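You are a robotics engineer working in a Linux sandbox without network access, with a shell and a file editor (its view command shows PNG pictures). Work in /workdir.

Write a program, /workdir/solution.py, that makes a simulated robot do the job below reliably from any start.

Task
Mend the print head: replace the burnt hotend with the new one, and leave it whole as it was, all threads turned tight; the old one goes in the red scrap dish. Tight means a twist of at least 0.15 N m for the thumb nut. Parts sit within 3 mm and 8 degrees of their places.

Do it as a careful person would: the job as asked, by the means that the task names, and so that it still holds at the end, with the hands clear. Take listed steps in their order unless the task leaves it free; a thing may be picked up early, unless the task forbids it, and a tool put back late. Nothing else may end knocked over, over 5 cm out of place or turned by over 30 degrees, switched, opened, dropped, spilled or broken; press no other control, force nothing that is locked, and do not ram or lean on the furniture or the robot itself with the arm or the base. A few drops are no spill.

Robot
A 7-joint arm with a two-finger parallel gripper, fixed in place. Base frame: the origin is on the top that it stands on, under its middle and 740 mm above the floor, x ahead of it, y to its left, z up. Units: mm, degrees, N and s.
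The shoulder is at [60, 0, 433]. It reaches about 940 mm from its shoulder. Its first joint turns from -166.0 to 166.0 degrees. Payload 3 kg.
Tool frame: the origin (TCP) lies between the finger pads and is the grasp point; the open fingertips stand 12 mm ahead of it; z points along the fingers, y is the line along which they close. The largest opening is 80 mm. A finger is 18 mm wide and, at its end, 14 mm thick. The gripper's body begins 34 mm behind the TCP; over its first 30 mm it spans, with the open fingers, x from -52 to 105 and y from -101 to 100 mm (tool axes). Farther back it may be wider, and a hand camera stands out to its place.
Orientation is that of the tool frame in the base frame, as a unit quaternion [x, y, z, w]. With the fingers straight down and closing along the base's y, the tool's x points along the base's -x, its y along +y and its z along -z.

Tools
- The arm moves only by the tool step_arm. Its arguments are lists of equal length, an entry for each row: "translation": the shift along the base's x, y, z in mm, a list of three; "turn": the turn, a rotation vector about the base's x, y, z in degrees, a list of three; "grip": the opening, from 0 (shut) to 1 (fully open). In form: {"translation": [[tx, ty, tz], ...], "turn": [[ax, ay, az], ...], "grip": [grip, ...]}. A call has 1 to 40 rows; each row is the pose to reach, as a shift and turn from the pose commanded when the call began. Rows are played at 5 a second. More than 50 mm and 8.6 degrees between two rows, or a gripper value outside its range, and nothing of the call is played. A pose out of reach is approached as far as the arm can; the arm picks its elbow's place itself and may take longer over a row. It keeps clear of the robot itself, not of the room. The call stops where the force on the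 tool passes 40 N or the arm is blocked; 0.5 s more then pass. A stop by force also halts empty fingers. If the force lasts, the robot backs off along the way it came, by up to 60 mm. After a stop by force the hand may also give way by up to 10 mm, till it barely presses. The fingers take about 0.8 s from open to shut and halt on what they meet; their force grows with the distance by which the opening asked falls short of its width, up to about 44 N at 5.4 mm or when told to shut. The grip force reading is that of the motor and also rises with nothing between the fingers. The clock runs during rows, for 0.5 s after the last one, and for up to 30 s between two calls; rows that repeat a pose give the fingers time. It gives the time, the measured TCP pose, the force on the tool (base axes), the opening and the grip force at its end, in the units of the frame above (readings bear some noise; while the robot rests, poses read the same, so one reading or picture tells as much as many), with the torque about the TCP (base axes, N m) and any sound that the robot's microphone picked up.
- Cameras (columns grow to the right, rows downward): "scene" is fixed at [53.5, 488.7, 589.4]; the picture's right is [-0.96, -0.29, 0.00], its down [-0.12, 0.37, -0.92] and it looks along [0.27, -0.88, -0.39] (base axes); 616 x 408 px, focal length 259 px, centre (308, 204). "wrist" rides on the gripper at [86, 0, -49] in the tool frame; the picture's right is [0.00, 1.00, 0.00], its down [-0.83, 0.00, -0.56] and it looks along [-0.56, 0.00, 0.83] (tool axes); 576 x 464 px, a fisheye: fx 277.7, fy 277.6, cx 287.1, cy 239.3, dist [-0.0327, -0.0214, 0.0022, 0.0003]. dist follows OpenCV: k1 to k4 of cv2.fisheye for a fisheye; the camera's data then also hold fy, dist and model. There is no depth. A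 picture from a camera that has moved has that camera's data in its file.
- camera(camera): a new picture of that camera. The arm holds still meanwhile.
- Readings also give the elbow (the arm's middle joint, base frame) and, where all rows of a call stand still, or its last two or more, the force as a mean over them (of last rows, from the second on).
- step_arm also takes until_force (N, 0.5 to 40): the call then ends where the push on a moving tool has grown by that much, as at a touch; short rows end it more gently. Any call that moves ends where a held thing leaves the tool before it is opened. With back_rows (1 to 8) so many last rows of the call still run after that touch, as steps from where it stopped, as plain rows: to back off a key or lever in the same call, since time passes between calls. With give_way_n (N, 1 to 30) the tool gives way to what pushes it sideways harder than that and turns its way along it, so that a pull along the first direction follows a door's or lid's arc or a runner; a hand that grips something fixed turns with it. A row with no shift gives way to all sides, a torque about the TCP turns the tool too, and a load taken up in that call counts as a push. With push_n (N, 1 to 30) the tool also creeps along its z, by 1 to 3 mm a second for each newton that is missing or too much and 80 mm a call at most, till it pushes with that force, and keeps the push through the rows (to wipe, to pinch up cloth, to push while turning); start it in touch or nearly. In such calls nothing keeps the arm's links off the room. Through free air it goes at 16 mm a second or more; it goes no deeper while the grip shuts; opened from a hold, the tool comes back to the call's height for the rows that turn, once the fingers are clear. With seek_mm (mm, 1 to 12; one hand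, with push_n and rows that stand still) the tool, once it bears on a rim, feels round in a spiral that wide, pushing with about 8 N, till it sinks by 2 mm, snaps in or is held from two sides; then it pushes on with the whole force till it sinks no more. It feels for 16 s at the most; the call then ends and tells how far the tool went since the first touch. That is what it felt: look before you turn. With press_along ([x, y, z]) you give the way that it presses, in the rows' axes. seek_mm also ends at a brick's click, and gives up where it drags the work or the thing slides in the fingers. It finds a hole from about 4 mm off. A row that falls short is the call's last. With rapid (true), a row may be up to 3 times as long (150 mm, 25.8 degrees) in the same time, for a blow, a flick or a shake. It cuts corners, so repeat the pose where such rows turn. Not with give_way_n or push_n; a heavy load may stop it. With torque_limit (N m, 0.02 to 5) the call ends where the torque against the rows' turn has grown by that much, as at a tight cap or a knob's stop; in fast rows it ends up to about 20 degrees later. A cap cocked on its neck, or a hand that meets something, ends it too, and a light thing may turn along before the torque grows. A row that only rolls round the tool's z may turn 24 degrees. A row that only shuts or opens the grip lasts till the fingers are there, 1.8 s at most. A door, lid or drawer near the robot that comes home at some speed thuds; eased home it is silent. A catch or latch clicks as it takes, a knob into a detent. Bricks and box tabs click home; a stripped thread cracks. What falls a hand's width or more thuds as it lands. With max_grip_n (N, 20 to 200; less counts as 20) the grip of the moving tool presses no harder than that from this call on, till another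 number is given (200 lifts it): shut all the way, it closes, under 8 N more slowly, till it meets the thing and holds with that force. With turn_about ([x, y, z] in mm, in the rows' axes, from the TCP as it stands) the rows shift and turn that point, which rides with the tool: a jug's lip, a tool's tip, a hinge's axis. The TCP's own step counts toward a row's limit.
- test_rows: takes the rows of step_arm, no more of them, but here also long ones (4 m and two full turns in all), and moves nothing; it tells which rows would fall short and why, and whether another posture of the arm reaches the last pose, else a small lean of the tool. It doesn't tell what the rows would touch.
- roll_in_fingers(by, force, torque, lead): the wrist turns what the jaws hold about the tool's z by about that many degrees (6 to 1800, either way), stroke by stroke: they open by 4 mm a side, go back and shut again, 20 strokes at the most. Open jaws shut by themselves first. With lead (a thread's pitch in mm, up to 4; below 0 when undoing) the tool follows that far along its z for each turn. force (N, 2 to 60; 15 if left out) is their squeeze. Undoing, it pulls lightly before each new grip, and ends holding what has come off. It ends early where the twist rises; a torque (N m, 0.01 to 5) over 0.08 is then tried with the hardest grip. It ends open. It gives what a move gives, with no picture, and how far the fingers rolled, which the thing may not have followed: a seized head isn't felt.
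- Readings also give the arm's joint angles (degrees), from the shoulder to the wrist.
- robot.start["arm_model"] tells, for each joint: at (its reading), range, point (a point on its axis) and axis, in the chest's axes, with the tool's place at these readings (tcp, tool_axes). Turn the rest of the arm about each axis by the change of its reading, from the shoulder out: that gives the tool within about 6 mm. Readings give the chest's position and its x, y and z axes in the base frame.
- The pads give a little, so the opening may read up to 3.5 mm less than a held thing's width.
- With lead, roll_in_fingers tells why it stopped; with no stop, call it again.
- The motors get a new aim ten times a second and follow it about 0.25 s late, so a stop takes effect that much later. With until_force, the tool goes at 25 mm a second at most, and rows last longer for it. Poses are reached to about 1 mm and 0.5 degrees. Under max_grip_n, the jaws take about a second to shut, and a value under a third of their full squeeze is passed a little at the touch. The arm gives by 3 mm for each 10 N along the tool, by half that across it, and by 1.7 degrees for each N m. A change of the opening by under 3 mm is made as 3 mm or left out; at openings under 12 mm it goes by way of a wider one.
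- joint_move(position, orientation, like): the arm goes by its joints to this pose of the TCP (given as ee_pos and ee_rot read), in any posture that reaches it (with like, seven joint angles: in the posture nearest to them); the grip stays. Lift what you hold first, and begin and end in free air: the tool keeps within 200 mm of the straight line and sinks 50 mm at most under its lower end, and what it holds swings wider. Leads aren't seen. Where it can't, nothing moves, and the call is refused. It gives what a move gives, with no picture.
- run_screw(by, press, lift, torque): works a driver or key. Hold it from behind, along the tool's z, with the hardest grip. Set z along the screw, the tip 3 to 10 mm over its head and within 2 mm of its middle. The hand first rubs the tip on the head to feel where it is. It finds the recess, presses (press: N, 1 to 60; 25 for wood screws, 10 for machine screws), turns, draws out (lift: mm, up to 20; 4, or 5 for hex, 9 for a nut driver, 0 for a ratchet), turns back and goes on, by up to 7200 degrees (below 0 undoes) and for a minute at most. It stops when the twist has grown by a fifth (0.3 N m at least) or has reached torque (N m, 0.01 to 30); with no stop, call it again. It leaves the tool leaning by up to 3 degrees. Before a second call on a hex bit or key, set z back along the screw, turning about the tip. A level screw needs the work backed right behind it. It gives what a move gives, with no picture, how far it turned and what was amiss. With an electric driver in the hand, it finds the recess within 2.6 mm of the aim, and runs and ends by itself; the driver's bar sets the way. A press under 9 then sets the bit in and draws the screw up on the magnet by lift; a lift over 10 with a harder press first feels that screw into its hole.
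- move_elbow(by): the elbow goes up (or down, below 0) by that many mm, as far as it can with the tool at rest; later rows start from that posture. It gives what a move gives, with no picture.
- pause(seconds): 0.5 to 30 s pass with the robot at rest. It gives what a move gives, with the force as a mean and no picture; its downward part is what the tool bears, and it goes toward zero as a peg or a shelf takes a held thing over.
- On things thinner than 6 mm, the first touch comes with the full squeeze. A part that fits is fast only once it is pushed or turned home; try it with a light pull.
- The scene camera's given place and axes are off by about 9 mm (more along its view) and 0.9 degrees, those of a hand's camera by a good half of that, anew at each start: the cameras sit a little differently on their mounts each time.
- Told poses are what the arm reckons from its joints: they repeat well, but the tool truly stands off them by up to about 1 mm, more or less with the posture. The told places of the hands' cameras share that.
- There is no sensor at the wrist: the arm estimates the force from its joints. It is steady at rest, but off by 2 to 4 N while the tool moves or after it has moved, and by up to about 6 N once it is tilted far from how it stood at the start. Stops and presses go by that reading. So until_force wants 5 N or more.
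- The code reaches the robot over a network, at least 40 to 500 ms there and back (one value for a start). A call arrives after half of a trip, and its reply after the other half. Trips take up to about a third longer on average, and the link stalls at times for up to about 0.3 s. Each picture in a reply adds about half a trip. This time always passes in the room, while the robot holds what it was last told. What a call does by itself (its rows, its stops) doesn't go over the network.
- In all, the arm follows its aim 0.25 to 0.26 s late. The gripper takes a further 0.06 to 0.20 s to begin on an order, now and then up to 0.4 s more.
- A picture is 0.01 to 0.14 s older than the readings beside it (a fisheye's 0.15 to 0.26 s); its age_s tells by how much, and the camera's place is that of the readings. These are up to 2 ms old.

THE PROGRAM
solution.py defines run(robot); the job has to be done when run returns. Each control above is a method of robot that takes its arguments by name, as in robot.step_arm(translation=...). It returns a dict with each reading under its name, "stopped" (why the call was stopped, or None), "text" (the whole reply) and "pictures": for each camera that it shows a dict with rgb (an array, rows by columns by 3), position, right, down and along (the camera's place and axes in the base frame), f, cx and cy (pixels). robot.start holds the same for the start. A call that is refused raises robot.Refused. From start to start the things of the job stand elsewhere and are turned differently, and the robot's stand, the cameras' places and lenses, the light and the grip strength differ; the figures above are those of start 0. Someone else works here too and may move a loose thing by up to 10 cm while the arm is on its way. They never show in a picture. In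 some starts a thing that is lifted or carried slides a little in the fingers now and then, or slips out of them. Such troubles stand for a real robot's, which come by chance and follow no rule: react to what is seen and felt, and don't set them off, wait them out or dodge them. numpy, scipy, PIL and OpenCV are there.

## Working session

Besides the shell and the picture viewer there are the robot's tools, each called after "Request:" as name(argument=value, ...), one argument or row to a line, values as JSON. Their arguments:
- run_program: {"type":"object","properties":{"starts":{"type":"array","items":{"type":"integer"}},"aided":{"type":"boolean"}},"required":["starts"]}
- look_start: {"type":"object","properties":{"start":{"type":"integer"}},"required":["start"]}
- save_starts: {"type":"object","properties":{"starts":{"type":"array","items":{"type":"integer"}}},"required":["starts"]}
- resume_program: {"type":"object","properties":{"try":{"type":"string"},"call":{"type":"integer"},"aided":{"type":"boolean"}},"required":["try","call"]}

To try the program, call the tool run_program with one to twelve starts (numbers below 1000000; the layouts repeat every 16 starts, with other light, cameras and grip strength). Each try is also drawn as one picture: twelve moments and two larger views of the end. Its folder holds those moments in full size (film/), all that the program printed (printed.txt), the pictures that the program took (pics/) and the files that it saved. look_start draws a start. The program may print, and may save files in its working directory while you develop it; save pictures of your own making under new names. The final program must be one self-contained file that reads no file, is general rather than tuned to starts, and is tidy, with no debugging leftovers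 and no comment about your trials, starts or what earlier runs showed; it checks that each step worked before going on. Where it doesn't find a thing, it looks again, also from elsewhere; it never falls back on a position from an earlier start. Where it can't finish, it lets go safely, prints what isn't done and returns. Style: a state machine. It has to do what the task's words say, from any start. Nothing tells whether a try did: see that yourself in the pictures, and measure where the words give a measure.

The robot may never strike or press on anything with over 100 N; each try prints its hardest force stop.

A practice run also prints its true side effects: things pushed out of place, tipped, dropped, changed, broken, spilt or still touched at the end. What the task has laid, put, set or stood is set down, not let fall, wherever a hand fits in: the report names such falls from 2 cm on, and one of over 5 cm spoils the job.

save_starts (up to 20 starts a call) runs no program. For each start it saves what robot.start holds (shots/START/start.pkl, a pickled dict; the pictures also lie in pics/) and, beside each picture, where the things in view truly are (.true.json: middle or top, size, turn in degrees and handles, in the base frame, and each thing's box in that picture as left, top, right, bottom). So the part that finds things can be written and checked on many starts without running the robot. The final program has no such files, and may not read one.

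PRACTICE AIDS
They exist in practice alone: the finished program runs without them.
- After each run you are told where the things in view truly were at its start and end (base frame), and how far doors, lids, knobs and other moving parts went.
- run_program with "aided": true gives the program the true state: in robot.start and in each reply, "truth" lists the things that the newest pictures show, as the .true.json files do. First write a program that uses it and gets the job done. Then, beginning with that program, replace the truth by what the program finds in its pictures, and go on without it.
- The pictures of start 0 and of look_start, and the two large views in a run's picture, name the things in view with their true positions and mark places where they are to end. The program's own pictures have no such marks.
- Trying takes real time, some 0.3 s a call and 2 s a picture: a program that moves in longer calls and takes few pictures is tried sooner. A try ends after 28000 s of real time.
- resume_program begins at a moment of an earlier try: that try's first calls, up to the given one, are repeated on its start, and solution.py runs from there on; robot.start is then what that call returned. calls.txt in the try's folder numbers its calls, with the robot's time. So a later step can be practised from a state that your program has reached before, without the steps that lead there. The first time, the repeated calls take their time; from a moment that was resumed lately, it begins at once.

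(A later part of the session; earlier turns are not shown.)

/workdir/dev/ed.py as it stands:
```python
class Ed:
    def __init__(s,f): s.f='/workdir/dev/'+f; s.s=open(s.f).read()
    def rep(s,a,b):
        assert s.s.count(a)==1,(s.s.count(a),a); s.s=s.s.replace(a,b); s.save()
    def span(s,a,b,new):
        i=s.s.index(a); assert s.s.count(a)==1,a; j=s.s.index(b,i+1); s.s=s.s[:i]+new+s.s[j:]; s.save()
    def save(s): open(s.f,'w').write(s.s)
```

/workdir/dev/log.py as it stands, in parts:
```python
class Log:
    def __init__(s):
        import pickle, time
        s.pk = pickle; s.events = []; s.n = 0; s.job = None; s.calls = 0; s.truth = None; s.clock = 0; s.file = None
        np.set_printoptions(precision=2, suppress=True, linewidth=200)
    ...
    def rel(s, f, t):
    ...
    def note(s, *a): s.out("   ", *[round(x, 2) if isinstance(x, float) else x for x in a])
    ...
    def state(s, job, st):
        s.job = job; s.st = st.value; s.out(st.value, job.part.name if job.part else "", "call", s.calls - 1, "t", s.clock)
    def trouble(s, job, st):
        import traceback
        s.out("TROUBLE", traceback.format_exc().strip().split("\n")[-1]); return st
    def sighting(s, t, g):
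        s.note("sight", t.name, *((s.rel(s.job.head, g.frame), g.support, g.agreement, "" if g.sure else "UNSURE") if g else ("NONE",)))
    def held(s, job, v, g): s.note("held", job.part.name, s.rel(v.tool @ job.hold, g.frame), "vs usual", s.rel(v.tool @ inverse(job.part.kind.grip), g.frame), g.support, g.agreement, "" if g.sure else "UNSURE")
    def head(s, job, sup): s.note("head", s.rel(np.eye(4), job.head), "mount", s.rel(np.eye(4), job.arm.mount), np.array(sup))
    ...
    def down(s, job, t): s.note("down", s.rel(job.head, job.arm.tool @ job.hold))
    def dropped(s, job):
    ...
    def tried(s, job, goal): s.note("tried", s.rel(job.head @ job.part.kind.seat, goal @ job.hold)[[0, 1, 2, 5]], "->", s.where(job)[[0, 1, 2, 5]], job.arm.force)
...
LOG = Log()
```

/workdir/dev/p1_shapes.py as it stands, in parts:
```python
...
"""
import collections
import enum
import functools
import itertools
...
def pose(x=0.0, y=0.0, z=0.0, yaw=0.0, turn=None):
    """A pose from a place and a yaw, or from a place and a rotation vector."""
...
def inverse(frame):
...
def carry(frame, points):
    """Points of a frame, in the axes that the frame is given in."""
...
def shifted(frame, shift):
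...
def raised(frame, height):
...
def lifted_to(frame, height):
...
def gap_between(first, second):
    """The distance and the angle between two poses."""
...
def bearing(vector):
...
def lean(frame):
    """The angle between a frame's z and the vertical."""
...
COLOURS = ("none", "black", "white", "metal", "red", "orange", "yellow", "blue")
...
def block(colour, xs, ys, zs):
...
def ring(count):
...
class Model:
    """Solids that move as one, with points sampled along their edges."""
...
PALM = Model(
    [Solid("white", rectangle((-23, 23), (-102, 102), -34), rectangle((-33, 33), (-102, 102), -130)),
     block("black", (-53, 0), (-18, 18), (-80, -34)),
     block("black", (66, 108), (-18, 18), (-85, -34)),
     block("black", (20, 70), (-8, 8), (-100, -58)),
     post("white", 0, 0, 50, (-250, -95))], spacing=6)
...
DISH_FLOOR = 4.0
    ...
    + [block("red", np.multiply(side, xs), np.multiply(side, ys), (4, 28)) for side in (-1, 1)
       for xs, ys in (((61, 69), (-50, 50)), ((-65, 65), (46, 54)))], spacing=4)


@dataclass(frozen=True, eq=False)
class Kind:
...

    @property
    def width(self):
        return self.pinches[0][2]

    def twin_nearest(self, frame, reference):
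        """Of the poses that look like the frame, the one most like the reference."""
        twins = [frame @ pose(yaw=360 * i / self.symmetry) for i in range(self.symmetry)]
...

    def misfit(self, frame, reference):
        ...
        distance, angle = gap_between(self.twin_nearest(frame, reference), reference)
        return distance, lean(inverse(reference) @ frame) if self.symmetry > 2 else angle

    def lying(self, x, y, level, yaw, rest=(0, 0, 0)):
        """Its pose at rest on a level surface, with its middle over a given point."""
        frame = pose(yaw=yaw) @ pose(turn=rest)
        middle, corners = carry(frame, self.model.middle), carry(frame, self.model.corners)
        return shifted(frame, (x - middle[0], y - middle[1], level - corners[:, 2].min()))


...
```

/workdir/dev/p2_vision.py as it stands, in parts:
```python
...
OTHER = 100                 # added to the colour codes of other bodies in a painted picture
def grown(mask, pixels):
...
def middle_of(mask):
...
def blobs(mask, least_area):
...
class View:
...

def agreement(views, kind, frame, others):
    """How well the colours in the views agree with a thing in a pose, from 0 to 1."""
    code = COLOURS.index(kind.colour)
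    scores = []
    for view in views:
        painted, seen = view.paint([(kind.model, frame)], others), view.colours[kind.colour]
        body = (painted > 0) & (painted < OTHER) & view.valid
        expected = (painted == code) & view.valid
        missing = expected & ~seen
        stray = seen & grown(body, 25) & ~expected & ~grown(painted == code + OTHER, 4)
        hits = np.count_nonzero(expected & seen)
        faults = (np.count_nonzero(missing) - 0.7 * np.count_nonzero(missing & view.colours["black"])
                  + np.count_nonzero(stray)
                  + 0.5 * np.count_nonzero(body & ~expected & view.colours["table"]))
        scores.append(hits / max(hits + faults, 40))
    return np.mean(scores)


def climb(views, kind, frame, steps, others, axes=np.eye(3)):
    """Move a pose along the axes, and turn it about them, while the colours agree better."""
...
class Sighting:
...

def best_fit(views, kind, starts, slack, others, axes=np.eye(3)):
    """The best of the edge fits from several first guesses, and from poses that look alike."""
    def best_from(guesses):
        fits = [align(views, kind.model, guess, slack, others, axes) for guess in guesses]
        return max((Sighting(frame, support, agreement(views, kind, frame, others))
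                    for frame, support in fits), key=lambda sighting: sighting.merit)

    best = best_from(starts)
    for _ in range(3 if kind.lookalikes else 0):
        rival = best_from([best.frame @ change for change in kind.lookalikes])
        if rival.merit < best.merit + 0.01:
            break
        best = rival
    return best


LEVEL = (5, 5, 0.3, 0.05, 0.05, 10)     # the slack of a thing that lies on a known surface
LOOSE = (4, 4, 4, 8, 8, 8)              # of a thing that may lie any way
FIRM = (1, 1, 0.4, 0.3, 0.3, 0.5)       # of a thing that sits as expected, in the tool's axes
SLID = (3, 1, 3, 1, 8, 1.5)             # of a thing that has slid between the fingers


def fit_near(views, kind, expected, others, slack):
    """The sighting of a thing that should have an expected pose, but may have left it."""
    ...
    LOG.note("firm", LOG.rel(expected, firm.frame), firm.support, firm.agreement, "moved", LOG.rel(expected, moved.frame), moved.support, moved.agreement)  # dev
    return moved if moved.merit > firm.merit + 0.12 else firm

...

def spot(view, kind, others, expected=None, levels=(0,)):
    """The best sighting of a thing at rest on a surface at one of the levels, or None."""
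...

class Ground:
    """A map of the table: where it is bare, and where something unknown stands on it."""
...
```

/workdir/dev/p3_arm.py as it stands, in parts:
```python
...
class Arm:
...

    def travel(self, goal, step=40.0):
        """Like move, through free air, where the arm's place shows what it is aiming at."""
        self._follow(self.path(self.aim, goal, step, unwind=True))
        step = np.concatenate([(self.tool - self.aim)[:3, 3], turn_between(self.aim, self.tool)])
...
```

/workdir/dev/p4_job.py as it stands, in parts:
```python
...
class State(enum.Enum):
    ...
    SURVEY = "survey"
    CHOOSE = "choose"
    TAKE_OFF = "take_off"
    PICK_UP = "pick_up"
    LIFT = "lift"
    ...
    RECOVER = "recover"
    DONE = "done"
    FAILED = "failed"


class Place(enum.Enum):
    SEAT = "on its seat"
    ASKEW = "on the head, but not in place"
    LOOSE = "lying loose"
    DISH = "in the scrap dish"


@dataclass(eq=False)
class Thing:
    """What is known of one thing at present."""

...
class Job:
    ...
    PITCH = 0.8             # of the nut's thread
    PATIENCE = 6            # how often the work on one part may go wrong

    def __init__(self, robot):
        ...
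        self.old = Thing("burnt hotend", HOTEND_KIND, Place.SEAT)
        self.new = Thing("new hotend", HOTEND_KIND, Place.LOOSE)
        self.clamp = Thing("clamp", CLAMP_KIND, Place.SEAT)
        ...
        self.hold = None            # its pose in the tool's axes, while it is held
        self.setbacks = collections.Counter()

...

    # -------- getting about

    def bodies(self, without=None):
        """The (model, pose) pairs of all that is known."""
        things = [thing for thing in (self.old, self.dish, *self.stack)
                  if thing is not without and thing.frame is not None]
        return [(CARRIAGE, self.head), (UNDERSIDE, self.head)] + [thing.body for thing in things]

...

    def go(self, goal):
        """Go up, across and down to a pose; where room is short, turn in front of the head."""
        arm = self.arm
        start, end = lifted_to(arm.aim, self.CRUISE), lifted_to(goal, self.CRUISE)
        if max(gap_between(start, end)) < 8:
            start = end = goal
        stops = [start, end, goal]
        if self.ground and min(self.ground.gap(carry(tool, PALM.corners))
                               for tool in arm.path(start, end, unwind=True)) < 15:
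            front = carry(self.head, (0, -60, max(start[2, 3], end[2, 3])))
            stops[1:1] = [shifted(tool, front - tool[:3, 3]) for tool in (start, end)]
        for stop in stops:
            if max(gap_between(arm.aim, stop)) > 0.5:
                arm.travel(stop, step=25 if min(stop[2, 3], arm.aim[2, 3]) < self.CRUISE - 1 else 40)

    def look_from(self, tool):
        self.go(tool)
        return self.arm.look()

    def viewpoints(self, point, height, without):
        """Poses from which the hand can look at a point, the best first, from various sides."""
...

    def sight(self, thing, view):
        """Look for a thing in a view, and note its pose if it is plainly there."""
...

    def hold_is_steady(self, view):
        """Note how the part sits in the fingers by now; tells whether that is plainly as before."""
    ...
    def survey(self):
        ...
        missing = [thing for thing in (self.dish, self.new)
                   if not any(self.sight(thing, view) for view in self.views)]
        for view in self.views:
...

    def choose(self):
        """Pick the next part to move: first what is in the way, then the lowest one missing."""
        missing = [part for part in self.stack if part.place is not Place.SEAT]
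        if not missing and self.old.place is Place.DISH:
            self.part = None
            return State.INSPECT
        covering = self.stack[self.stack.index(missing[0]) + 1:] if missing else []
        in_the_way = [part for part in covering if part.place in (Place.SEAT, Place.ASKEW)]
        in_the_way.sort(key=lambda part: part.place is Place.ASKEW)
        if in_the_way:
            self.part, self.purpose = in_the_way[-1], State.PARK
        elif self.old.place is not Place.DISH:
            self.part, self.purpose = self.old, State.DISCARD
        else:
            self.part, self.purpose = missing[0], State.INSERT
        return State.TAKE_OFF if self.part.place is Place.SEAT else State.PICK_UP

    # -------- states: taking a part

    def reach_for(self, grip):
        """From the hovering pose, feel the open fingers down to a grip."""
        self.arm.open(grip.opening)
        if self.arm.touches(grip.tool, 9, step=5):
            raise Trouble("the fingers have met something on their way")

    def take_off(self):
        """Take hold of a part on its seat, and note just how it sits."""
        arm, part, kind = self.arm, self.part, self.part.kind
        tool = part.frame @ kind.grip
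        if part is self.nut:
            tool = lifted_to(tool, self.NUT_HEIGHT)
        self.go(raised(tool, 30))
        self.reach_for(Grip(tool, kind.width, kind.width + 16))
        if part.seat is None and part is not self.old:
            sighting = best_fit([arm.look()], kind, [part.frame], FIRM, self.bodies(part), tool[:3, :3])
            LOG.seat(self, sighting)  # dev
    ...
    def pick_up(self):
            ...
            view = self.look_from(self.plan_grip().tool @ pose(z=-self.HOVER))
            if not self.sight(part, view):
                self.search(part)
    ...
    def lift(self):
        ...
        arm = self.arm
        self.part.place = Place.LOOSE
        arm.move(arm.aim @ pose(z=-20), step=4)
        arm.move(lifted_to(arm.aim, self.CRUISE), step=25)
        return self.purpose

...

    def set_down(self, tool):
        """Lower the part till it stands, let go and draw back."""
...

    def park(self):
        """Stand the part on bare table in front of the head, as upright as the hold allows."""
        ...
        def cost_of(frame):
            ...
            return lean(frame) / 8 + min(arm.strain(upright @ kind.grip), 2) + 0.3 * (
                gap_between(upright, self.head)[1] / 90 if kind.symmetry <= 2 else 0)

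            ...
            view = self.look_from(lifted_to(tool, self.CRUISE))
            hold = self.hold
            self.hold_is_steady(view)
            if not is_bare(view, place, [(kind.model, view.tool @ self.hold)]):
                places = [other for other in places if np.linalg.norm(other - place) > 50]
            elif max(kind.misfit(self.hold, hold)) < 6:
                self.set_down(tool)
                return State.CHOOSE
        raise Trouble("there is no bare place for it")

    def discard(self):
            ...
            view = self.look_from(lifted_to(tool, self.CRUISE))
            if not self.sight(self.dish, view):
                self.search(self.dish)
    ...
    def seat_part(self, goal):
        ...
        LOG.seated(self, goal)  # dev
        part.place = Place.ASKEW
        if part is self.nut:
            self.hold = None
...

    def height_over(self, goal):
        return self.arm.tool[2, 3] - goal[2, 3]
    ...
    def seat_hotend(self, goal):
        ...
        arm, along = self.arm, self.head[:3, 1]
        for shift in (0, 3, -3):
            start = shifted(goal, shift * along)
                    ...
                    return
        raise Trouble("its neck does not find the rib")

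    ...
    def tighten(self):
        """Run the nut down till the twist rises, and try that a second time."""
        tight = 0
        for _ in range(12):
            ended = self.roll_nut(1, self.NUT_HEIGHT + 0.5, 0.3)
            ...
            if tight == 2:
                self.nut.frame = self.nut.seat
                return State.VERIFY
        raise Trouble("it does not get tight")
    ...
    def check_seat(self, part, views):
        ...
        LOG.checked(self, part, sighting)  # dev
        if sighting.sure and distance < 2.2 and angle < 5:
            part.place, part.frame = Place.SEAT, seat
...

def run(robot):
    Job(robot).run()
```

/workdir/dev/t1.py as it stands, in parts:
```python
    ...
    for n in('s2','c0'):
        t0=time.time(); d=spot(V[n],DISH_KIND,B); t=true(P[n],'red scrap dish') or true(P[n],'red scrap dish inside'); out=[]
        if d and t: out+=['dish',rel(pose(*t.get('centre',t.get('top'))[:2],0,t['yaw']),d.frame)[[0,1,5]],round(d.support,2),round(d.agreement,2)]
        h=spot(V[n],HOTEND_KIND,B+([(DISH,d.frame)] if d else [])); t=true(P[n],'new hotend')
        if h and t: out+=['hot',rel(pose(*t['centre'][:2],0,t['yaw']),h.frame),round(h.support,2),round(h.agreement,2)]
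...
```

View /workdir/view/a.png

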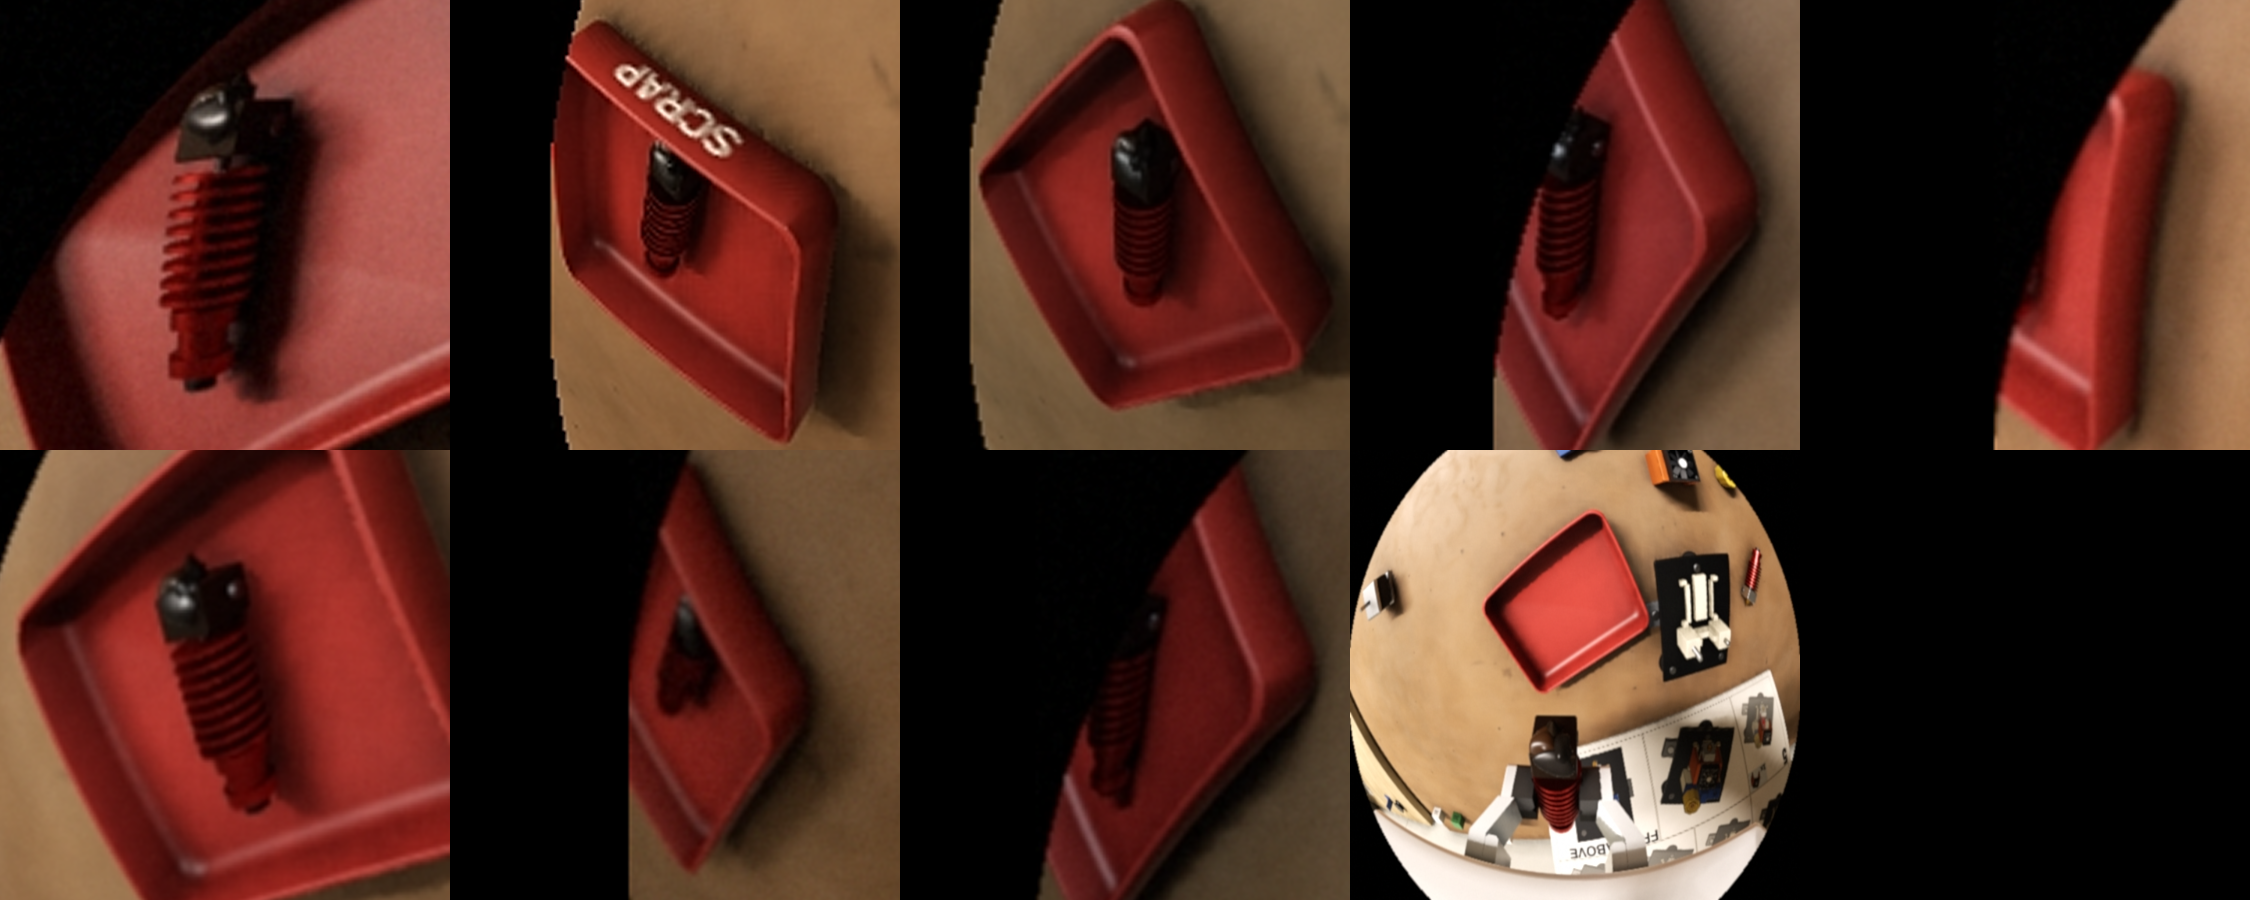

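```bash
cd /workdir/dev; python - <<'E'
from ed import Ed
e=Ed('p2_vision.py')
e.span('def agreement(','def climb(','''def agreement(views, kind, frame, others):
    """How well the colours in the views agree with a thing in a pose, from 0 to 1."""
    code = COLOURS.index(kind.colour)
    hits = faults = 0
    for view in views:
        painted, seen = view.paint([(kind.model, frame)], others), view.colours[kind.colour]
        body = (painted > 0) & (painted < OTHER) & view.valid
        expected = (painted == code) & view.valid
        missing = expected & ~seen
        stray = seen & grown(body, 25) & ~expected & ~grown(painted == code + OTHER, 4)
        hits += np.count_nonzero(expected & seen)
        faults += (np.count_nonzero(missing) - 0.7 * np.count_nonzero(missing & view.colours["black"])
                   + np.count_nonzero(stray)
                   + 0.5 * np.count_nonzero(body & ~expected & view.colours["table"]))
    return hits / max(hits + faults, 60)


''')
e.span('def best_fit(','LEVEL = ','''def best_fit(views, kind, starts, slack, others, axes=np.eye(3)):
    """The best of the edge fits from several first guesses, and from poses that look alike."""
    def best_from(guesses):
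        fits = [align(views, kind.model, guess, slack, others, axes) for guess in guesses]
        return max((Sighting(frame, support, agreement(views, kind, frame, others))
                    for frame, support in fits), key=lambda sighting: sighting.merit)

    best = best_from(starts)
    changes = kind.lookalikes if slack != FIRM or kind.round else ()
    for _ in range(3 if changes else 0):
        rival = best_from([best.frame @ change for change in changes])
        if rival.merit < best.merit + 0.01:
            break
        best = rival
    return best


def likelier(plain, unusual):
    """Of two sightings or Nones, the plain one, unless the other fits much better."""
    return unusual if plain is None or unusual and unusual.merit > plain.merit + 0.12 else plain


''')
e.rep("    return moved if moved.merit > firm.merit + 0.12 else firm","    return likelier(firm, moved)")
e.span('def spot(view','class Ground','''def shows_scrap(view, dish):
    """Whether the burnt hotend's dark block shows on the red floor of the dish."""
    floor = view.paint([(DISH_INSIDE, dish)]) > 0
    scale = view.lens["f"] / np.linalg.norm(view.eye - dish[:3, 3])
    dark = view.colours["black"] & ~view.colours["red"] & ~view.colours["orange"]
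    return bool(blobs(floor & dark, 70 * scale ** 2))


def patches_of(view, kind, others):
    """The patches of a kind's colour that no other known body accounts for."""
    taken = grown(view.paint(others) == COLOURS.index(kind.colour), 4)
    return blobs(view.colours[kind.colour] & ~taken, 40)


def spot_lying(views, kind, others, expected):
    """The best sighting of a thing at rest on the table, or None; the last view leads."""
    view, guesses = views[-1], []
    for blob, rest in itertools.product(patches_of(view, kind, others), kind.rests):
        height = carry(kind.lying(0, 0, 0, rest), kind.model.middle)[2]
        place = view.at_height(middle_of(blob), height)
        distance = np.linalg.norm(place - view.eye)
        area = np.count_nonzero(blob) * (distance / view.lens["f"] / kind.model.radius) ** 2
        if distance > 800 or not 0.15 < area < 4:
            continue
        for yaw in range(0, 360 if any(rest) else 360 // kind.symmetry, 15):
            frame = kind.lying(*place[:2], yaw, rest)
            own = view.paint([(kind.model, frame)]) == COLOURS.index(kind.colour)
            frame = shifted(frame, place - view.at_height(middle_of(own), height))
            guesses.append((agreement([view], kind, frame, others), frame))
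    guesses.sort(key=lambda guess: -guess[0])
    guesses = guesses[:4] + [guess for guess in guesses[4:] if lean(guess[1]) < 5][:1]
    starts = [climb(views, kind, frame, (3, 3, 0, 0, 0, 6), others)
              for score, frame in guesses if score > 0.25]
    if expected is not None and lean(expected) < 25:
        starts.append(kind.lying(*carry(expected, kind.model.middle)[:2], bearing(expected[:3, 0])))
    return best_fit(views, kind, starts, LEVEL, others) if starts else None


def spot_askew(views, kind, others):
    """The best sighting of a thing in any pose, where its patches in two views meet; or None."""
    eyes = np.array([view.eye for view in views])
    sights = [[view.rays(middle_of(blob)) for blob in patches_of(view, kind, others)[:3]] for view in views]
    places = []
    for rays in map(np.array, itertools.product(*sights)):
        lengths = np.linalg.lstsq(rays.T * (1, -1), eyes[1] - eyes[0], rcond=None)[0]
        ends = eyes + rays * lengths[:, None]
        if np.linalg.norm(ends[0] - ends[1]) < 14 and -10 < ends[:, 2].mean() < 105 and max(lengths) < 450:
            places.append(ends.mean(0))
    tilts = [(0, 0, 0), (180, 0, 0)] + [(*(angle * axis), 0) for angle in (45, 90, 135) for axis in ring(8)
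                                        if bearing(axis) % 360 < 360 / kind.symmetry - 1]
    guesses = [pose(*place, yaw) @ pose(turn=tilt) @ pose(*-kind.model.middle)
               for place in places[:2] for tilt in tilts for yaw in range(0, 360, 30)]
    for keep, steps in ((10, (4, 4, 4, 12, 12, 12)), (4, (2, 2, 2, 6, 6, 6))):
        guesses.sort(key=lambda frame: -agreement(views, kind, frame, others))
        guesses = [climb(views, kind, frame, steps, others) for frame in guesses[:keep]]
    return best_fit(views, kind, guesses, LOOSE, others) if guesses else None


''')
e=Ed('p1_shapes.py')
e.rep('''    def twin_nearest(''','''    @property
    def round(self):
        """Whether its turn about its own z is of no account."""
        return self.symmetry > 2

    def twin_nearest(''')
e.rep("if self.symmetry > 2 else angle","if self.round else angle")
e.rep('''    def lying(self, x, y, level, yaw, rest=(0, 0, 0)):
        """Its pose at rest on a level surface, with its middle over a given point."""''','''    def lying(self, x, y, yaw, rest=(0, 0, 0)):
        """Its pose at rest on the table, with its middle over a given point."""''')
e.rep("level - corners[:, 2].min()))","-corners[:, 2].min()))")
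e.rep('''       for xs, ys in (((61, 69), (-50, 50)), ((-65, 65), (46, 54)))], spacing=4)
''','''       for xs, ys in (((61, 69), (-50, 50)), ((-65, 65), (46, 54)))], spacing=4)
DISH_INSIDE = Model([block("red", (-54, 54), (-39, 39), (DISH_FLOOR, 22))], spacing=40)
''')

e=Ed('p3_arm.py')
e.rep('''    def travel(self, goal, step=40.0):
        """Like move, through free air, where the arm's place shows what it is aiming at."""
        self._follow(self.path(self.aim, goal, step, unwind=True))''','''    def travel(self, goal, **options):
        """Like move, through free air, where the arm's place shows what it is aiming at."""
        self._follow(self.path(self.aim, goal, unwind=True), **options)''')

e=Ed('p4_job.py')
e.rep('''    CHOOSE = "choose"
''','''    CHOOSE = "choose"
    LOCATE = "locate"
''')
e.rep('''    DONE = "done"
    FAILED = "failed"
''','''    GIVE_UP = "give_up"
    END = None
''')
e.span('class Place(','@dataclass(eq=False)','''class Place(enum.Enum):
    SEAT = "on its seat"
    TABLE = "on the table"
    ASKEW = "lying on something else"
    HAND = "in the hand"
    UNKNOWN = "not seen in its place"
    DISH = "in the scrap dish"


''')
e.s=e.s.replace('Place.LOOSE)','Place.TABLE)')
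e.rep("    PATIENCE = 6 ","    PATIENCE = 12")
e.span('        self.setbacks = collections.Counter()','    # -------- getting about','''        self.failed = None          # the state that went wrong last
        self.setbacks = collections.Counter()

    def run(self):
        state = State.FIND_HEAD
        while state is not State.END:
            LOG.state(self, state)  # dev
            try:
                state = getattr(self, state.value)()
            except (Trouble, self.arm.robot.Refused) as trouble:
                print(f"{self.part.name if self.part else 'print head'}, {state.value}: {trouble}")
                self.failed = state
                self.setbacks[self.part] += 1
                state = State.RECOVER if self.setbacks[self.part] < self.PATIENCE else State.GIVE_UP
                state = LOG.trouble(self, state)  # dev

''')
e.rep('''        things = [thing for thing in (self.old, self.dish, *self.stack)
                  if thing is not without and thing.frame is not None]
''','''        if self.hold is not None:
            self.part.frame = self.arm.tool @ self.hold
        things = [thing for thing in (self.old, self.dish, *self.stack) if thing is not without
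                  and thing.frame is not None and thing.place is not Place.UNKNOWN]
''')
e.span('    def go(self, goal):','    def look_from(','''    def go(self, goal):
        """Go up, across and down to a pose; where room is short, turn in front of the head."""
        arm = self.arm
        start, end = lifted_to(arm.aim, self.CRUISE), lifted_to(goal, self.CRUISE)
        stops = [start, end] if max(gap_between(start, end)) > 8 else []
        if stops and self.ground:
            gaps = [self.ground.gap(carry(tool, PALM.corners))
                    for tool in [start] + arm.path(start, end, unwind=True)]
            if min(gaps) < min(15, gaps[0] - 2, gaps[-1] - 2):
                front = carry(self.head, (0, -60, max(start[2, 3], end[2, 3])))
                stops[1:1] = [shifted(tool, front - tool[:3, 3]) for tool in stops]
        for stop in stops + [goal]:
            if max(gap_between(arm.aim, stop)) < 0.5:
                continue
            if stop[2, 3] < self.CRUISE - 15:
                arm.travel(stop, until_force=15)
            else:
                arm.travel(stop)

''')
e.span('    def sight(self','    def hold_is_steady(','''    def sight(self, thing, views):
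        """Look for a thing in one or two views, and note its pose if it is plainly there."""
        kind, others = thing.kind, self.bodies(thing)
        lying, askew = spot_lying(views, kind, others, thing.frame), None
        if len(views) > 1 and thing is not self.dish:
            askew = spot_askew(views, kind, others)
        elif thing.place is Place.ASKEW:
            askew = fit_near(views, kind, thing.frame, others, LOOSE)
        sighting = likelier(lying, askew)
        LOG.sighting(thing, lying, askew, sighting)  # dev
        if not (sighting and sighting.sure):
            return False
        thing.place = Place.TABLE if sighting is lying else Place.ASKEW
        thing.frame = (sighting.frame if thing.frame is None
                       else kind.twin_nearest(sighting.frame, thing.frame))
        return True

    def search(self, thing):
        """Find a thing: near its last place, and failing that all round the head."""
        looks = []
        if thing.frame is not None:
            middle = carry(thing.frame, thing.kind.model.middle)
            looks += [(middle, 170 if thing is self.dish else self.CRUISE), (middle, 240)]
        looks += [(carry(self.head, (x, y, 10)), 240) for x, y in (
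            (0, 90), (-200, 40), (200, 40), (0, -170), (-220, -170), (220, -170))]
        for point, height in looks:
            views = []
            for tool in itertools.islice(self.viewpoints(point, height, thing), 3 if height < 240 else 2):
                views = views[-1:] + [self.look_from(tool)]
                if (len(views) > 1 or thing.place is not Place.UNKNOWN) and self.sight(thing, views):
                    if self.hold is None:
                        self.ground.add(views[-1], self.bodies())
                    return views[-1]
        raise Trouble(f"the {thing.name} is not to be seen")

''')
e.rep("self.sight(thing, view) for view","self.sight(thing, [view]) for view")
e.rep("self.sight(part, view)","self.sight(part, [view])")
e.rep("self.sight(self.dish, view)","self.sight(self.dish, [view])")
e.span('    def choose(self):','    # -------- states: taking a part','''    def choose(self):
        """Pick the next part to move: first what is in the way, then the lowest one missing."""
        for self.part in (self.old, *self.stack):
            if self.part.place is Place.UNKNOWN:
                return State.LOCATE
        missing = [part for part in self.stack if part.place is not Place.SEAT]
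        if not missing and self.old.place is Place.DISH:
            self.part = None
            return State.INSPECT
        covering = self.stack[self.stack.index(missing[0]) + 1:] if missing else []
        in_the_way = [part for part in covering if part.place is not Place.TABLE]
        in_the_way.sort(key=lambda part: part.place is Place.ASKEW)
        if in_the_way:
            self.part, self.purpose = in_the_way[-1], State.PARK
        elif self.old.place is not Place.DISH:
            self.part, self.purpose = self.old, State.DISCARD
        else:
            self.part, self.purpose = missing[0], State.INSERT
        offset = inverse(self.head @ self.part.kind.seat) @ self.part.frame
        on_stud = self.part is self.nut and np.hypot(*offset[:2, 3]) < 3 and offset[2, 3] < 8
        return State.TAKE_OFF if self.part.place is Place.SEAT or on_stud else State.PICK_UP

    def locate(self):
        """Find out where a part has got to."""
        self.arm.open()
        if self.part is self.old and shows_scrap(self.search(self.dish), self.dish.frame):
            self.old.place = Place.DISH
        else:
            self.search(self.part)
        return State.CHOOSE

''')
e.rep('''        tool = part.frame @ kind.grip
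        if part is self.nut:
            tool = lifted_to(tool, self.NUT_HEIGHT)
''','''        part.frame = self.head @ kind.seat
        tool = part.frame @ kind.grip
        if part is self.nut:
            tool = lifted_to(tool, self.NUT_HEIGHT)
''')
e.rep('''        self.part.place = Place.LOOSE
        arm.move(arm.aim @ pose(z=-20), step=4)
        arm.move(lifted_to(arm.aim, self.CRUISE), step=25)
''','''        self.part.place = Place.HAND
        arm.move(arm.aim @ pose(z=-20), step=4)
        arm.move(lifted_to(arm.aim, self.CRUISE), step=25)
''')
e.span('    def set_down(self','    def park(self):','''    def set_down(self, tool, leeway):
        """Lower the part till it stands, at most that much higher than planned, and let go."""
        arm = self.arm
        self.go(raised(tool, 30))
        if not arm.touches(raised(tool, -10), 6, step=2) or arm.tool[2, 3] > tool[2, 3] + leeway:
            raise Trouble("it has not come down where it should")
        LOG.down(self, tool)  # dev
        self.let_go()

    def let_go(self):
        arm = self.arm
        self.part.frame, self.part.place, self.hold = arm.tool @ self.hold, Place.UNKNOWN, None
        arm.open(arm.width + 12)
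        arm.move(arm.aim @ pose(z=-30), step=10)

    def abandon(self):
        """Lower the part onto whatever is below it, and let go there."""
        self.arm.touches(raised(self.arm.aim, -self.arm.aim[2, 3]), 6, step=4)
        self.let_go()

''')
e.rep("if kind.symmetry <= 2 else 0)","if not kind.round else 0)")
e.rep('''                self.set_down(tool)
                return State.CHOOSE
        raise Trouble("there is no bare place for it")''','''                self.set_down(tool, 30)
                self.part.place = Place.TABLE
                return State.CHOOSE
        raise Trouble("there is no bare place for it")''')
e.rep('''                self.set_down(tool)
                self.old.place = Place.DISH
                return State.CHOOSE''','''                self.set_down(tool, 14)
                return State.LOCATE''')
e.rep('''            if not self.sight(self.dish, [view]):
                self.search(self.dish)
            elif max(gap_between(before, self.dish.frame)) < 4:''','''            hold = self.hold
            self.hold_is_steady(view)
            if not self.sight(self.dish, [view]):
                self.search(self.dish)
            elif max(*gap_between(before, self.dish.frame), *gap_between(hold, self.hold)) < 6:''')
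e.span('        part.place = Place.ASKEW\n        if part is self.nut:','    def height_over(','''        if part is self.nut:
            return State.TIGHTEN
        self.let_go()
        return State.VERIFY

''')
e.span('        for shift in (0, 3, -3):','        raise Trouble("its neck does not','''        for shift in (0, 2, -2, 4, -4):
            start = shifted(goal, shift * along)
            arm.settle(raised(start, 8))
            arm.move(raised(arm.aim, -4.8), step=1, until_force=15)
            LOG.tried(self, start)  # dev
            if self.height_over(goal) > 4.8:
                continue
            middle, walls = arm.aim, []
            for side in (1, -1, 1):
                arm.move(shifted(middle, 2.5 * side * along), step=0.7)
                walls.append((arm.tool - start)[:3, 3] @ along)
            LOG.walls(self, start, walls)  # dev
            arm.move(shifted(middle, np.mean(walls[1:]) * along), step=1)
            if walls[2] - walls[1] < 2.2:
                arm.touches(raised(arm.aim, -5), 12, step=1)
                if self.height_over(goal) < 1.5:
                    return
''')
e.rep('''        tight = 0
        for _ in range(12):''','''        self.nut.frame, self.nut.place, self.hold = self.nut.seat, Place.UNKNOWN, None
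        self.arm.open(self.arm.width + 12)
        tight = 0
        for _ in range(12):''')
e.rep('''                self.nut.frame = self.nut.seat
''','')
e.span('        if sighting.sure and distance < 2.2','def run(robot):','''        if not (sighting.sure and distance < 2.2 and angle < 5):
            part.place = Place.UNKNOWN
            raise Trouble(f"the {part.name} does not sit right")
        part.place, part.frame = Place.SEAT, part.kind.twin_nearest(sighting.frame, seat)

    def verify(self):
        self.check_seat(self.part, self.head_views())
        return State.CHOOSE

    def inspect(self):
        """See once more that all is in its place, and take the hand away."""
        if not shows_scrap(self.search(self.dish), self.dish.frame):
            self.old.place = Place.UNKNOWN
            raise Trouble("the burnt hotend is not in the dish")
        views = self.head_views()
        for part in (self.clamp, self.nut, self.duct):
            self.check_seat(part, views)
        self.go(self.over_head(0, -90, 240, 90))
        print("Done: the head is whole with the new hotend, and the burnt one is in the dish.")
        return State.END

    # -------- states: when something has gone wrong

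    def recover(self):
        """Get clear. A part that is still held is put down; one that is not is looked for."""
        arm = self.arm
        if self.ground is None:
            return State.FIND_HEAD
        if arm.held_width and self.failed not in (State.LIFT, State.RECOVER):
            self.lift()
            return State.DISCARD if self.part is self.old else State.PARK
        if arm.held_width:
            self.abandon()
        elif self.hold is not None:
            part, height = self.part, min(arm.tool[2, 3], 40)
            self.let_go()
            part.frame = raised(part.frame, height - part.frame[2, 3])
            LOG.dropped(self)  # dev
        else:
            arm.move(arm.aim @ pose(z=-30), step=10)
        return State.CHOOSE

    def give_up(self):
        """Put down what is held, take the hand away, and say what is left undone."""
        arm = self.arm
        for step in (self.lift, self.park, self.abandon):
            with contextlib.suppress(Trouble, arm.robot.Refused):
                if arm.held_width:
                    step()
        with contextlib.suppress(Trouble, arm.robot.Refused):
            if not arm.held_width:
                arm.open(arm.width + 12)
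            arm.move(lifted_to(arm.aim, 240))
        for thing in (self.old, *self.stack):
            if thing.place is not (Place.DISH if thing is self.old else Place.SEAT):
                print(f"Not done: the {thing.name} is {thing.place.value}.")
        return State.END


''')
e=Ed('p1_shapes.py'); e.rep('import collections\n','import collections\nimport contextlib\n')
e=Ed('log.py')
e.span('    def sighting(','    def held(','''    def sighting(s, t, l, a, g):
        d = lambda g: (s.rel(s.job.head, g.frame), g.support, g.agreement, "" if g.sure else "UNSURE") if g else ("NONE",)
        s.note("sight", t.name, *d(g), *(("askew won; lying", *d(l)) if g is a and a else ("| askew", *d(a)) if a else ()))
''')
e.rep('''"t", s.clock)
''','''"t", s.clock)
        if st.value == "choose":
            s.saves[s.calls - 1] = dict(head=job.head, mount=job.arm.mount, votes=job.ground.votes.astype(np.int16), things={t.name: (t.frame, t.place.name, t.seat) for t in (job.old, job.dish, *job.stack)})
            s.pk.dump(s.saves, open("saves.pkl", "wb"))
''')
e.rep("s.events = [];","s.events = []; s.saves = {};")
E
sed -i 's/d=spot(V\[n\],DISH_KIND,B)/d=spot_lying([V[n]],DISH_KIND,B,None)/; s/h=spot(V\[n\],HOTEND_KIND,B+(\[(DISH,d.frame)\] if d else \[\]))/h=spot_lying([V[n]],HOTEND_KIND,B+([(DISH,d.frame)] if d else []),None)/' t1.py
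python build.py; python -m pyflakes /workdir/solution.py 2>&1 | head
```

```text
1765 lines
python3.13: No module named pyflakes
```

Request:
run_program(
  starts=[4,6,11,12,13,15,10,16],
  aided=true,
)

```text
start 4: the program ran to its end; ended at 1306 s after 492 calls; force stops 0; side effects: none; picture: runs/028_start4/film.png
truly, at the start (base frame, mm): new hotend middle [166.0, 705.0, 11.0], turned -66.0 degrees; hotend clamp middle [199.0, 649.0, 67.0], turned 45.0 degrees; thumb nut middle [213.0, 663.0, 78.0], turned 45.0 degrees; fan duct middle [220.0, 629.0, 55.0], turned 45.0 degrees; burnt hotend middle [216.0, 632.0, 50.0], turned 45.0 degrees; red scrap dish inside top [348.0, 731.0, 4.0], turned 56.0 degrees
truly, at the end (base frame, mm): new hotend middle [216.0, 632.0, 50.0], turned 45.0 degrees; hotend clamp middle [199.0, 649.0, 67.0], turned 43.0 degrees; thumb nut middle [214.0, 663.0, 78.0], turned 36.0 degrees; fan duct middle [304.0, 550.0, 21.0], turned 45.0 degrees; burnt hotend middle [340.0, 716.0, 15.0], turned 45.0 degrees; red scrap dish inside top [349.0, 731.0, 4.0], turned 56.0 degrees; leaflet middle [-38.0, 758.0, 133.0], turned 40.0 degrees; red scrap dish middle [349.0, 731.0, 14.0], turned 56.0 degrees
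thumb nut, park: it has slipped out of the fingers
new hotend, insert: it has to be taken anew
thumb nut, insert: its thread does not take
thumb nut, tighten: it does not get tight
thumb nut, pick_up: the fingers have no room to take it
thumb nut, pick_up: the fingers have no room to take it
thumb nut, pick_up: the fingers have no room to take it
thumb nut, pick_up: the fingers have no room to take it
thumb nut, pick_up: the fingers have no room to take it
thumb nut, pick_up: the fingers have no room to take it
thumb nut, pick_up: the fingers have no room to take it
thumb nut, pick_up: the fingers have no room to take it
thumb nut, pick_up: the fingers have no room to take it
Not done: the thumb nut is on the table.
Not done: the fan duct is on the table.

start 6: the program ran to its end; ended at 1311 s after 458 calls; force stops 7, the hardest at 40 N; side effects: none; picture: runs/028_start6/film.png
truly, at the start (base frame, mm): new hotend middle [78.0, 475.0, 11.0], turned -159.0 degrees; hotend clamp middle [129.0, 578.0, 67.0], turned 45.0 degrees; thumb nut middle [143.0, 593.0, 78.0], turned 45.0 degrees; fan duct middle [149.0, 558.0, 55.0], turned 45.0 degrees; burnt hotend middle [146.0, 561.0, 50.0], turned 45.0 degrees; red scrap dish inside top [256.0, 642.0, 4.0], turned 62.0 degrees; red scrap dish middle [256.0, 642.0, 14.0], turned 62.0 degrees
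truly, at the end (base frame, mm): new hotend middle [146.0, 562.0, 50.0], turned 45.0 degrees; hotend clamp middle [129.0, 579.0, 67.0], turned 46.0 degrees; thumb nut middle [143.0, 593.0, 78.0], turned -13.0 degrees; fan duct middle [249.0, 435.0, 15.0], turned 13.0 degrees; burnt hotend middle [255.0, 643.0, 15.0], turned 30.0 degrees; red scrap dish inside top [256.0, 643.0, 4.0], turned 62.0 degrees; filament spool middle [-510.0, 383.0, 32.0], turned 45.0 degrees
fan duct, park: it has slipped out of the fingers
new hotend, insert: it has to be taken anew
fan duct, insert: it has to be taken anew
fan duct, lift: it has slipped out of the fingers
fan duct, pick_up: it looks different each time
fan duct, pick_up: it looks different each time
fan duct, pick_up: the arm was held up (stopped in row 7: the force on the tool passed its limit at 40 N (the readings are from after the stop); the commanded pose is now the measured one)
fan duct, pick_up: the arm was held up (stopped in row 2: the force on the tool passed its limit at 40 N (the readings are from after the stop); the commanded pose is now the measured one)
fan duct, pick_up: the arm was held up (stopped in row 2: the force on the tool passed its limit at 40 N (the readings are from after the stop); the commanded pose is now the measured one)
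fan duct, pick_up: the arm was held up (stopped in row 2: the force on the tool passed its limit at 40 N (the readings are from after the stop); the commanded pose is now the measured one)
fan duct, pick_up: the arm was held up (stopped in row 3: the force on the tool passed its limit at 40 N (the readings are from after the stop); the commanded pose is now the measured one)
fan duct, pick_up: the arm was held up (stopped in row 2: the force on the tool passed its limit at 40 N (the readings are from after the stop); the commanded pose is now the measured one)
fan duct, pick_up: the arm was held up (stopped in row 3: the force on the tool passed its limit at 40 N (the readings are from after the stop); the commanded pose is now the measured one)
Not done: the fan duct is on the table.

start 11: the program ran to its end; ended at 1126 s after 402 calls; force stops 0; side effects: none; picture: runs/028_start11/film.png
truly, at the start (base frame, mm): new hotend middle [48.0, 363.0, 11.0], turned 24.0 degrees; hotend clamp middle [128.0, 578.0, 67.0], turned 45.0 degrees; thumb nut middle [143.0, 593.0, 78.0], turned 45.0 degrees; fan duct middle [149.0, 558.0, 55.0], turned 45.0 degrees; burnt hotend middle [145.0, 562.0, 50.0], turned 45.0 degrees; red scrap dish inside top [343.0, 750.0, 4.0], turned 74.0 degrees
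truly, at the end (base frame, mm): new hotend middle [146.0, 562.0, 50.0], turned 45.0 degrees; hotend clamp middle [129.0, 579.0, 67.0], turned 45.0 degrees; thumb nut middle [143.0, 593.0, 78.0], turned 41.0 degrees; fan duct middle [149.0, 558.0, 55.0], turned 45.0 degrees; burnt hotend middle [337.0, 730.0, 15.0], turned 0.0 degrees; red scrap dish inside top [343.0, 750.0, 4.0], turned 74.0 degrees; leaflet middle [-59.0, 682.0, 133.0], turned 51.0 degrees; red scrap dish middle [343.0, 750.0, 14.0], turned 74.0 degrees; stepper motor middle [511.0, 733.0, 31.0], turned 35.0 degrees
thumb nut, insert: its thread does not take
Done: the head is whole with the new hotend, and the burnt one is in the dish.

start 12: the program ran to its end; ended at 792 s after 266 calls; force stops 0; side effects: none; picture: runs/028_start12/film.png
truly, at the start (base frame, mm): new hotend middle [78.0, 435.0, 11.0], turned 170.0 degrees; hotend clamp middle [164.0, 543.0, 67.0], turned 45.0 degrees; thumb nut middle [178.0, 557.0, 78.0], turned 45.0 degrees; fan duct middle [185.0, 523.0, 55.0], turned 45.0 degrees; burnt hotend middle [181.0, 526.0, 50.0], turned 45.0 degrees; red scrap dish inside top [274.0, 789.0, 4.0], turned 55.0 degrees
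truly, at the end (base frame, mm): new hotend middle [181.0, 526.0, 50.0], turned 45.0 degrees; hotend clamp middle [164.0, 543.0, 67.0], turned 45.0 degrees; thumb nut middle [178.0, 557.0, 78.0], turned -142.0 degrees; fan duct middle [185.0, 523.0, 55.0], turned 45.0 degrees; burnt hotend middle [263.0, 770.0, 15.0], turned -1.0 degrees; red scrap dish inside top [274.0, 789.0, 4.0], turned 55.0 degrees; leaflet middle [-91.0, 624.0, 133.0], turned 36.0 degrees; red scrap dish middle [274.0, 789.0, 14.0], turned 55.0 degrees; stepper motor middle [547.0, 698.0, 31.0], turned 35.0 degrees
Done: the head is whole with the new hotend, and the burnt one is in the dish.

start 13: the program ran to its end; ended at 860 s after 292 calls; force stops 0; side effects: none; picture: runs/028_start13/film.png
truly, at the start (base frame, mm): new hotend middle [148.0, 611.0, 11.0], turned -123.0 degrees; hotend clamp middle [235.0, 614.0, 67.0], turned 45.0 degrees; thumb nut middle [249.0, 628.0, 78.0], turned 45.0 degrees; fan duct middle [255.0, 593.0, 55.0], turned 45.0 degrees; burnt hotend middle [251.0, 597.0, 50.0], turned 45.0 degrees; red scrap dish inside top [330.0, 750.0, 4.0], turned 74.0 degrees
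truly, at the end (base frame, mm): new hotend middle [251.0, 598.0, 50.0], turned 45.0 degrees; hotend clamp middle [234.0, 614.0, 67.0], turned 45.0 degrees; thumb nut middle [249.0, 628.0, 78.0], turned 127.0 degrees; fan duct middle [255.0, 593.0, 55.0], turned 45.0 degrees; burnt hotend middle [326.0, 729.0, 15.0], turned 15.0 degrees; red scrap dish inside top [330.0, 750.0, 4.0], turned 74.0 degrees; red scrap dish middle [330.0, 750.0, 14.0], turned 74.0 degrees; leaflet middle [100.0, 818.0, 133.0], turned 41.0 degrees; stepper motor middle [617.0, 769.0, 31.0], turned 35.0 degrees
new hotend, insert: it has to be taken anew
Done: the head is whole with the new hotend, and the burnt one is in the dish.

start 15: the program ran to its end; ended at 867 s after 316 calls; force stops 0; side effects: none; picture: runs/028_start15/film.png
truly, at the start (base frame, mm): new hotend middle [120.0, 507.0, 11.0], turned -162.0 degrees; hotend clamp middle [270.0, 578.0, 67.0], turned 45.0 degrees; thumb nut middle [284.0, 593.0, 78.0], turned 45.0 degrees; fan duct middle [291.0, 558.0, 55.0], turned 45.0 degrees; burnt hotend middle [287.0, 561.0, 50.0], turned 45.0 degrees; red scrap dish inside top [487.0, 704.0, 4.0], turned 27.0 degrees
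truly, at the end (base frame, mm): new hotend middle [287.0, 562.0, 50.0], turned 45.0 degrees; hotend clamp middle [270.0, 579.0, 67.0], turned 45.0 degrees; thumb nut middle [284.0, 593.0, 78.0], turned 121.0 degrees; fan duct middle [291.0, 558.0, 55.0], turned 45.0 degrees; burnt hotend middle [476.0, 680.0, 15.0], turned -14.0 degrees; red scrap dish inside top [487.0, 704.0, 4.0], turned 27.0 degrees; red scrap dish middle [487.0, 704.0, 14.0], turned 27.0 degrees; leaflet middle [71.0, 691.0, 133.0], turned 46.0 degrees; stepper motor middle [653.0, 733.0, 31.0], turned 35.0 degrees
thumb nut, park: it has slipped out of the fingers
new hotend, lift: it has slipped out of the fingers
new hotend, insert: it has to be taken anew
Done: the head is whole with the new hotend, and the burnt one is in the dish.

start 10: the program ran to its end; ended at 530 s after 211 calls; force stops 0; side effects: none; picture: runs/028_start10/film.png
truly, at the start (base frame, mm): new hotend middle [59.0, 417.0, 11.0], turned 114.0 degrees; hotend clamp middle [128.0, 508.0, 67.0], turned 45.0 degrees; thumb nut middle [143.0, 522.0, 78.0], turned 45.0 degrees; fan duct middle [149.0, 487.0, 55.0], turned 45.0 degrees; burnt hotend middle [145.0, 491.0, 50.0], turned 45.0 degrees; red scrap dish inside top [267.0, 583.0, 4.0], turned 59.0 degrees; leaflet middle [-54.0, 608.0, 133.0], turned 48.0 degrees
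truly, at the end (base frame, mm): new hotend middle [145.0, 491.0, 50.0], turned 45.0 degrees; hotend clamp middle [128.0, 508.0, 67.0], turned 45.0 degrees; thumb nut middle [54.0, 491.0, 10.0], turned -63.0 degrees; fan duct middle [230.0, 406.0, 21.0], turned 30.0 degrees; burnt hotend middle [269.0, 580.0, 15.0], turned 30.0 degrees; red scrap dish inside top [267.0, 583.0, 4.0], turned 59.0 degrees; leaflet middle [-54.0, 608.0, 133.0], turned 48.0 degrees; red scrap dish middle [267.0, 583.0, 14.0], turned 59.0 degrees
thumb nut, park: it has slipped out of the fingers
thumb nut, pick_up: the fingers have no room to take it
thumb nut, pick_up: the fingers have no room to take it
thumb nut, pick_up: the fingers have no room to take it
thumb nut, pick_up: the fingers have no room to take it
thumb nut, pick_up: the fingers have no room to take it
thumb nut, pick_up: the fingers have no room to take it
thumb nut, pick_up: the fingers have no room to take it
thumb nut, pick_up: the fingers have no room to take it
thumb nut, pick_up: the fingers have no room to take it
thumb nut, pick_up: the fingers have no room to take it
thumb nut, pick_up: the fingers have no room to take it
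Not done: the thumb nut is on the table.
Not done: the fan duct is on the table.

start 16: the program ran to its end; ended at 895 s after 327 calls; force stops 0; side effects: none; picture: runs/028_start16/film.png
truly, at the start (base frame, mm): new hotend middle [698.0, 244.0, 11.0], turned 87.0 degrees; hotend clamp middle [600.0, 218.0, 67.0], turned 0.0 degrees; thumb nut middle [620.0, 218.0, 78.0], turned 0.0 degrees; fan duct middle [600.0, 189.0, 55.0], turned 0.0 degrees; burnt hotend middle [600.0, 194.0, 50.0], turned 0.0 degrees; red scrap dish inside top [892.0, 182.0, 4.0], turned 27.0 degrees
truly, at the end (base frame, mm): new hotend middle [600.0, 195.0, 50.0], turned 0.0 degrees; hotend clamp middle [601.0, 219.0, 67.0], turned 0.0 degrees; thumb nut middle [620.0, 218.0, 78.0], turned 131.0 degrees; fan duct middle [600.0, 189.0, 55.0], turned 0.0 degrees; burnt hotend middle [864.0, 173.0, 15.0], turned -80.0 degrees; red scrap dish inside top [892.0, 182.0, 4.0], turned 27.0 degrees; red scrap dish middle [892.0, 182.0, 14.0], turned 27.0 degrees; stepper motor middle [980.0, 57.0, 31.0], turned -10.0 degrees; leaflet middle [679.0, 521.0, 133.0], turned -4.0 degrees
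thumb nut, park: it has slipped out of the fingers
burnt hotend, discard: the dish looks different each time
new hotend, insert: its neck does not find the rib
Done: the head is whole with the new hotend, and the burnt one is in the dish.
```

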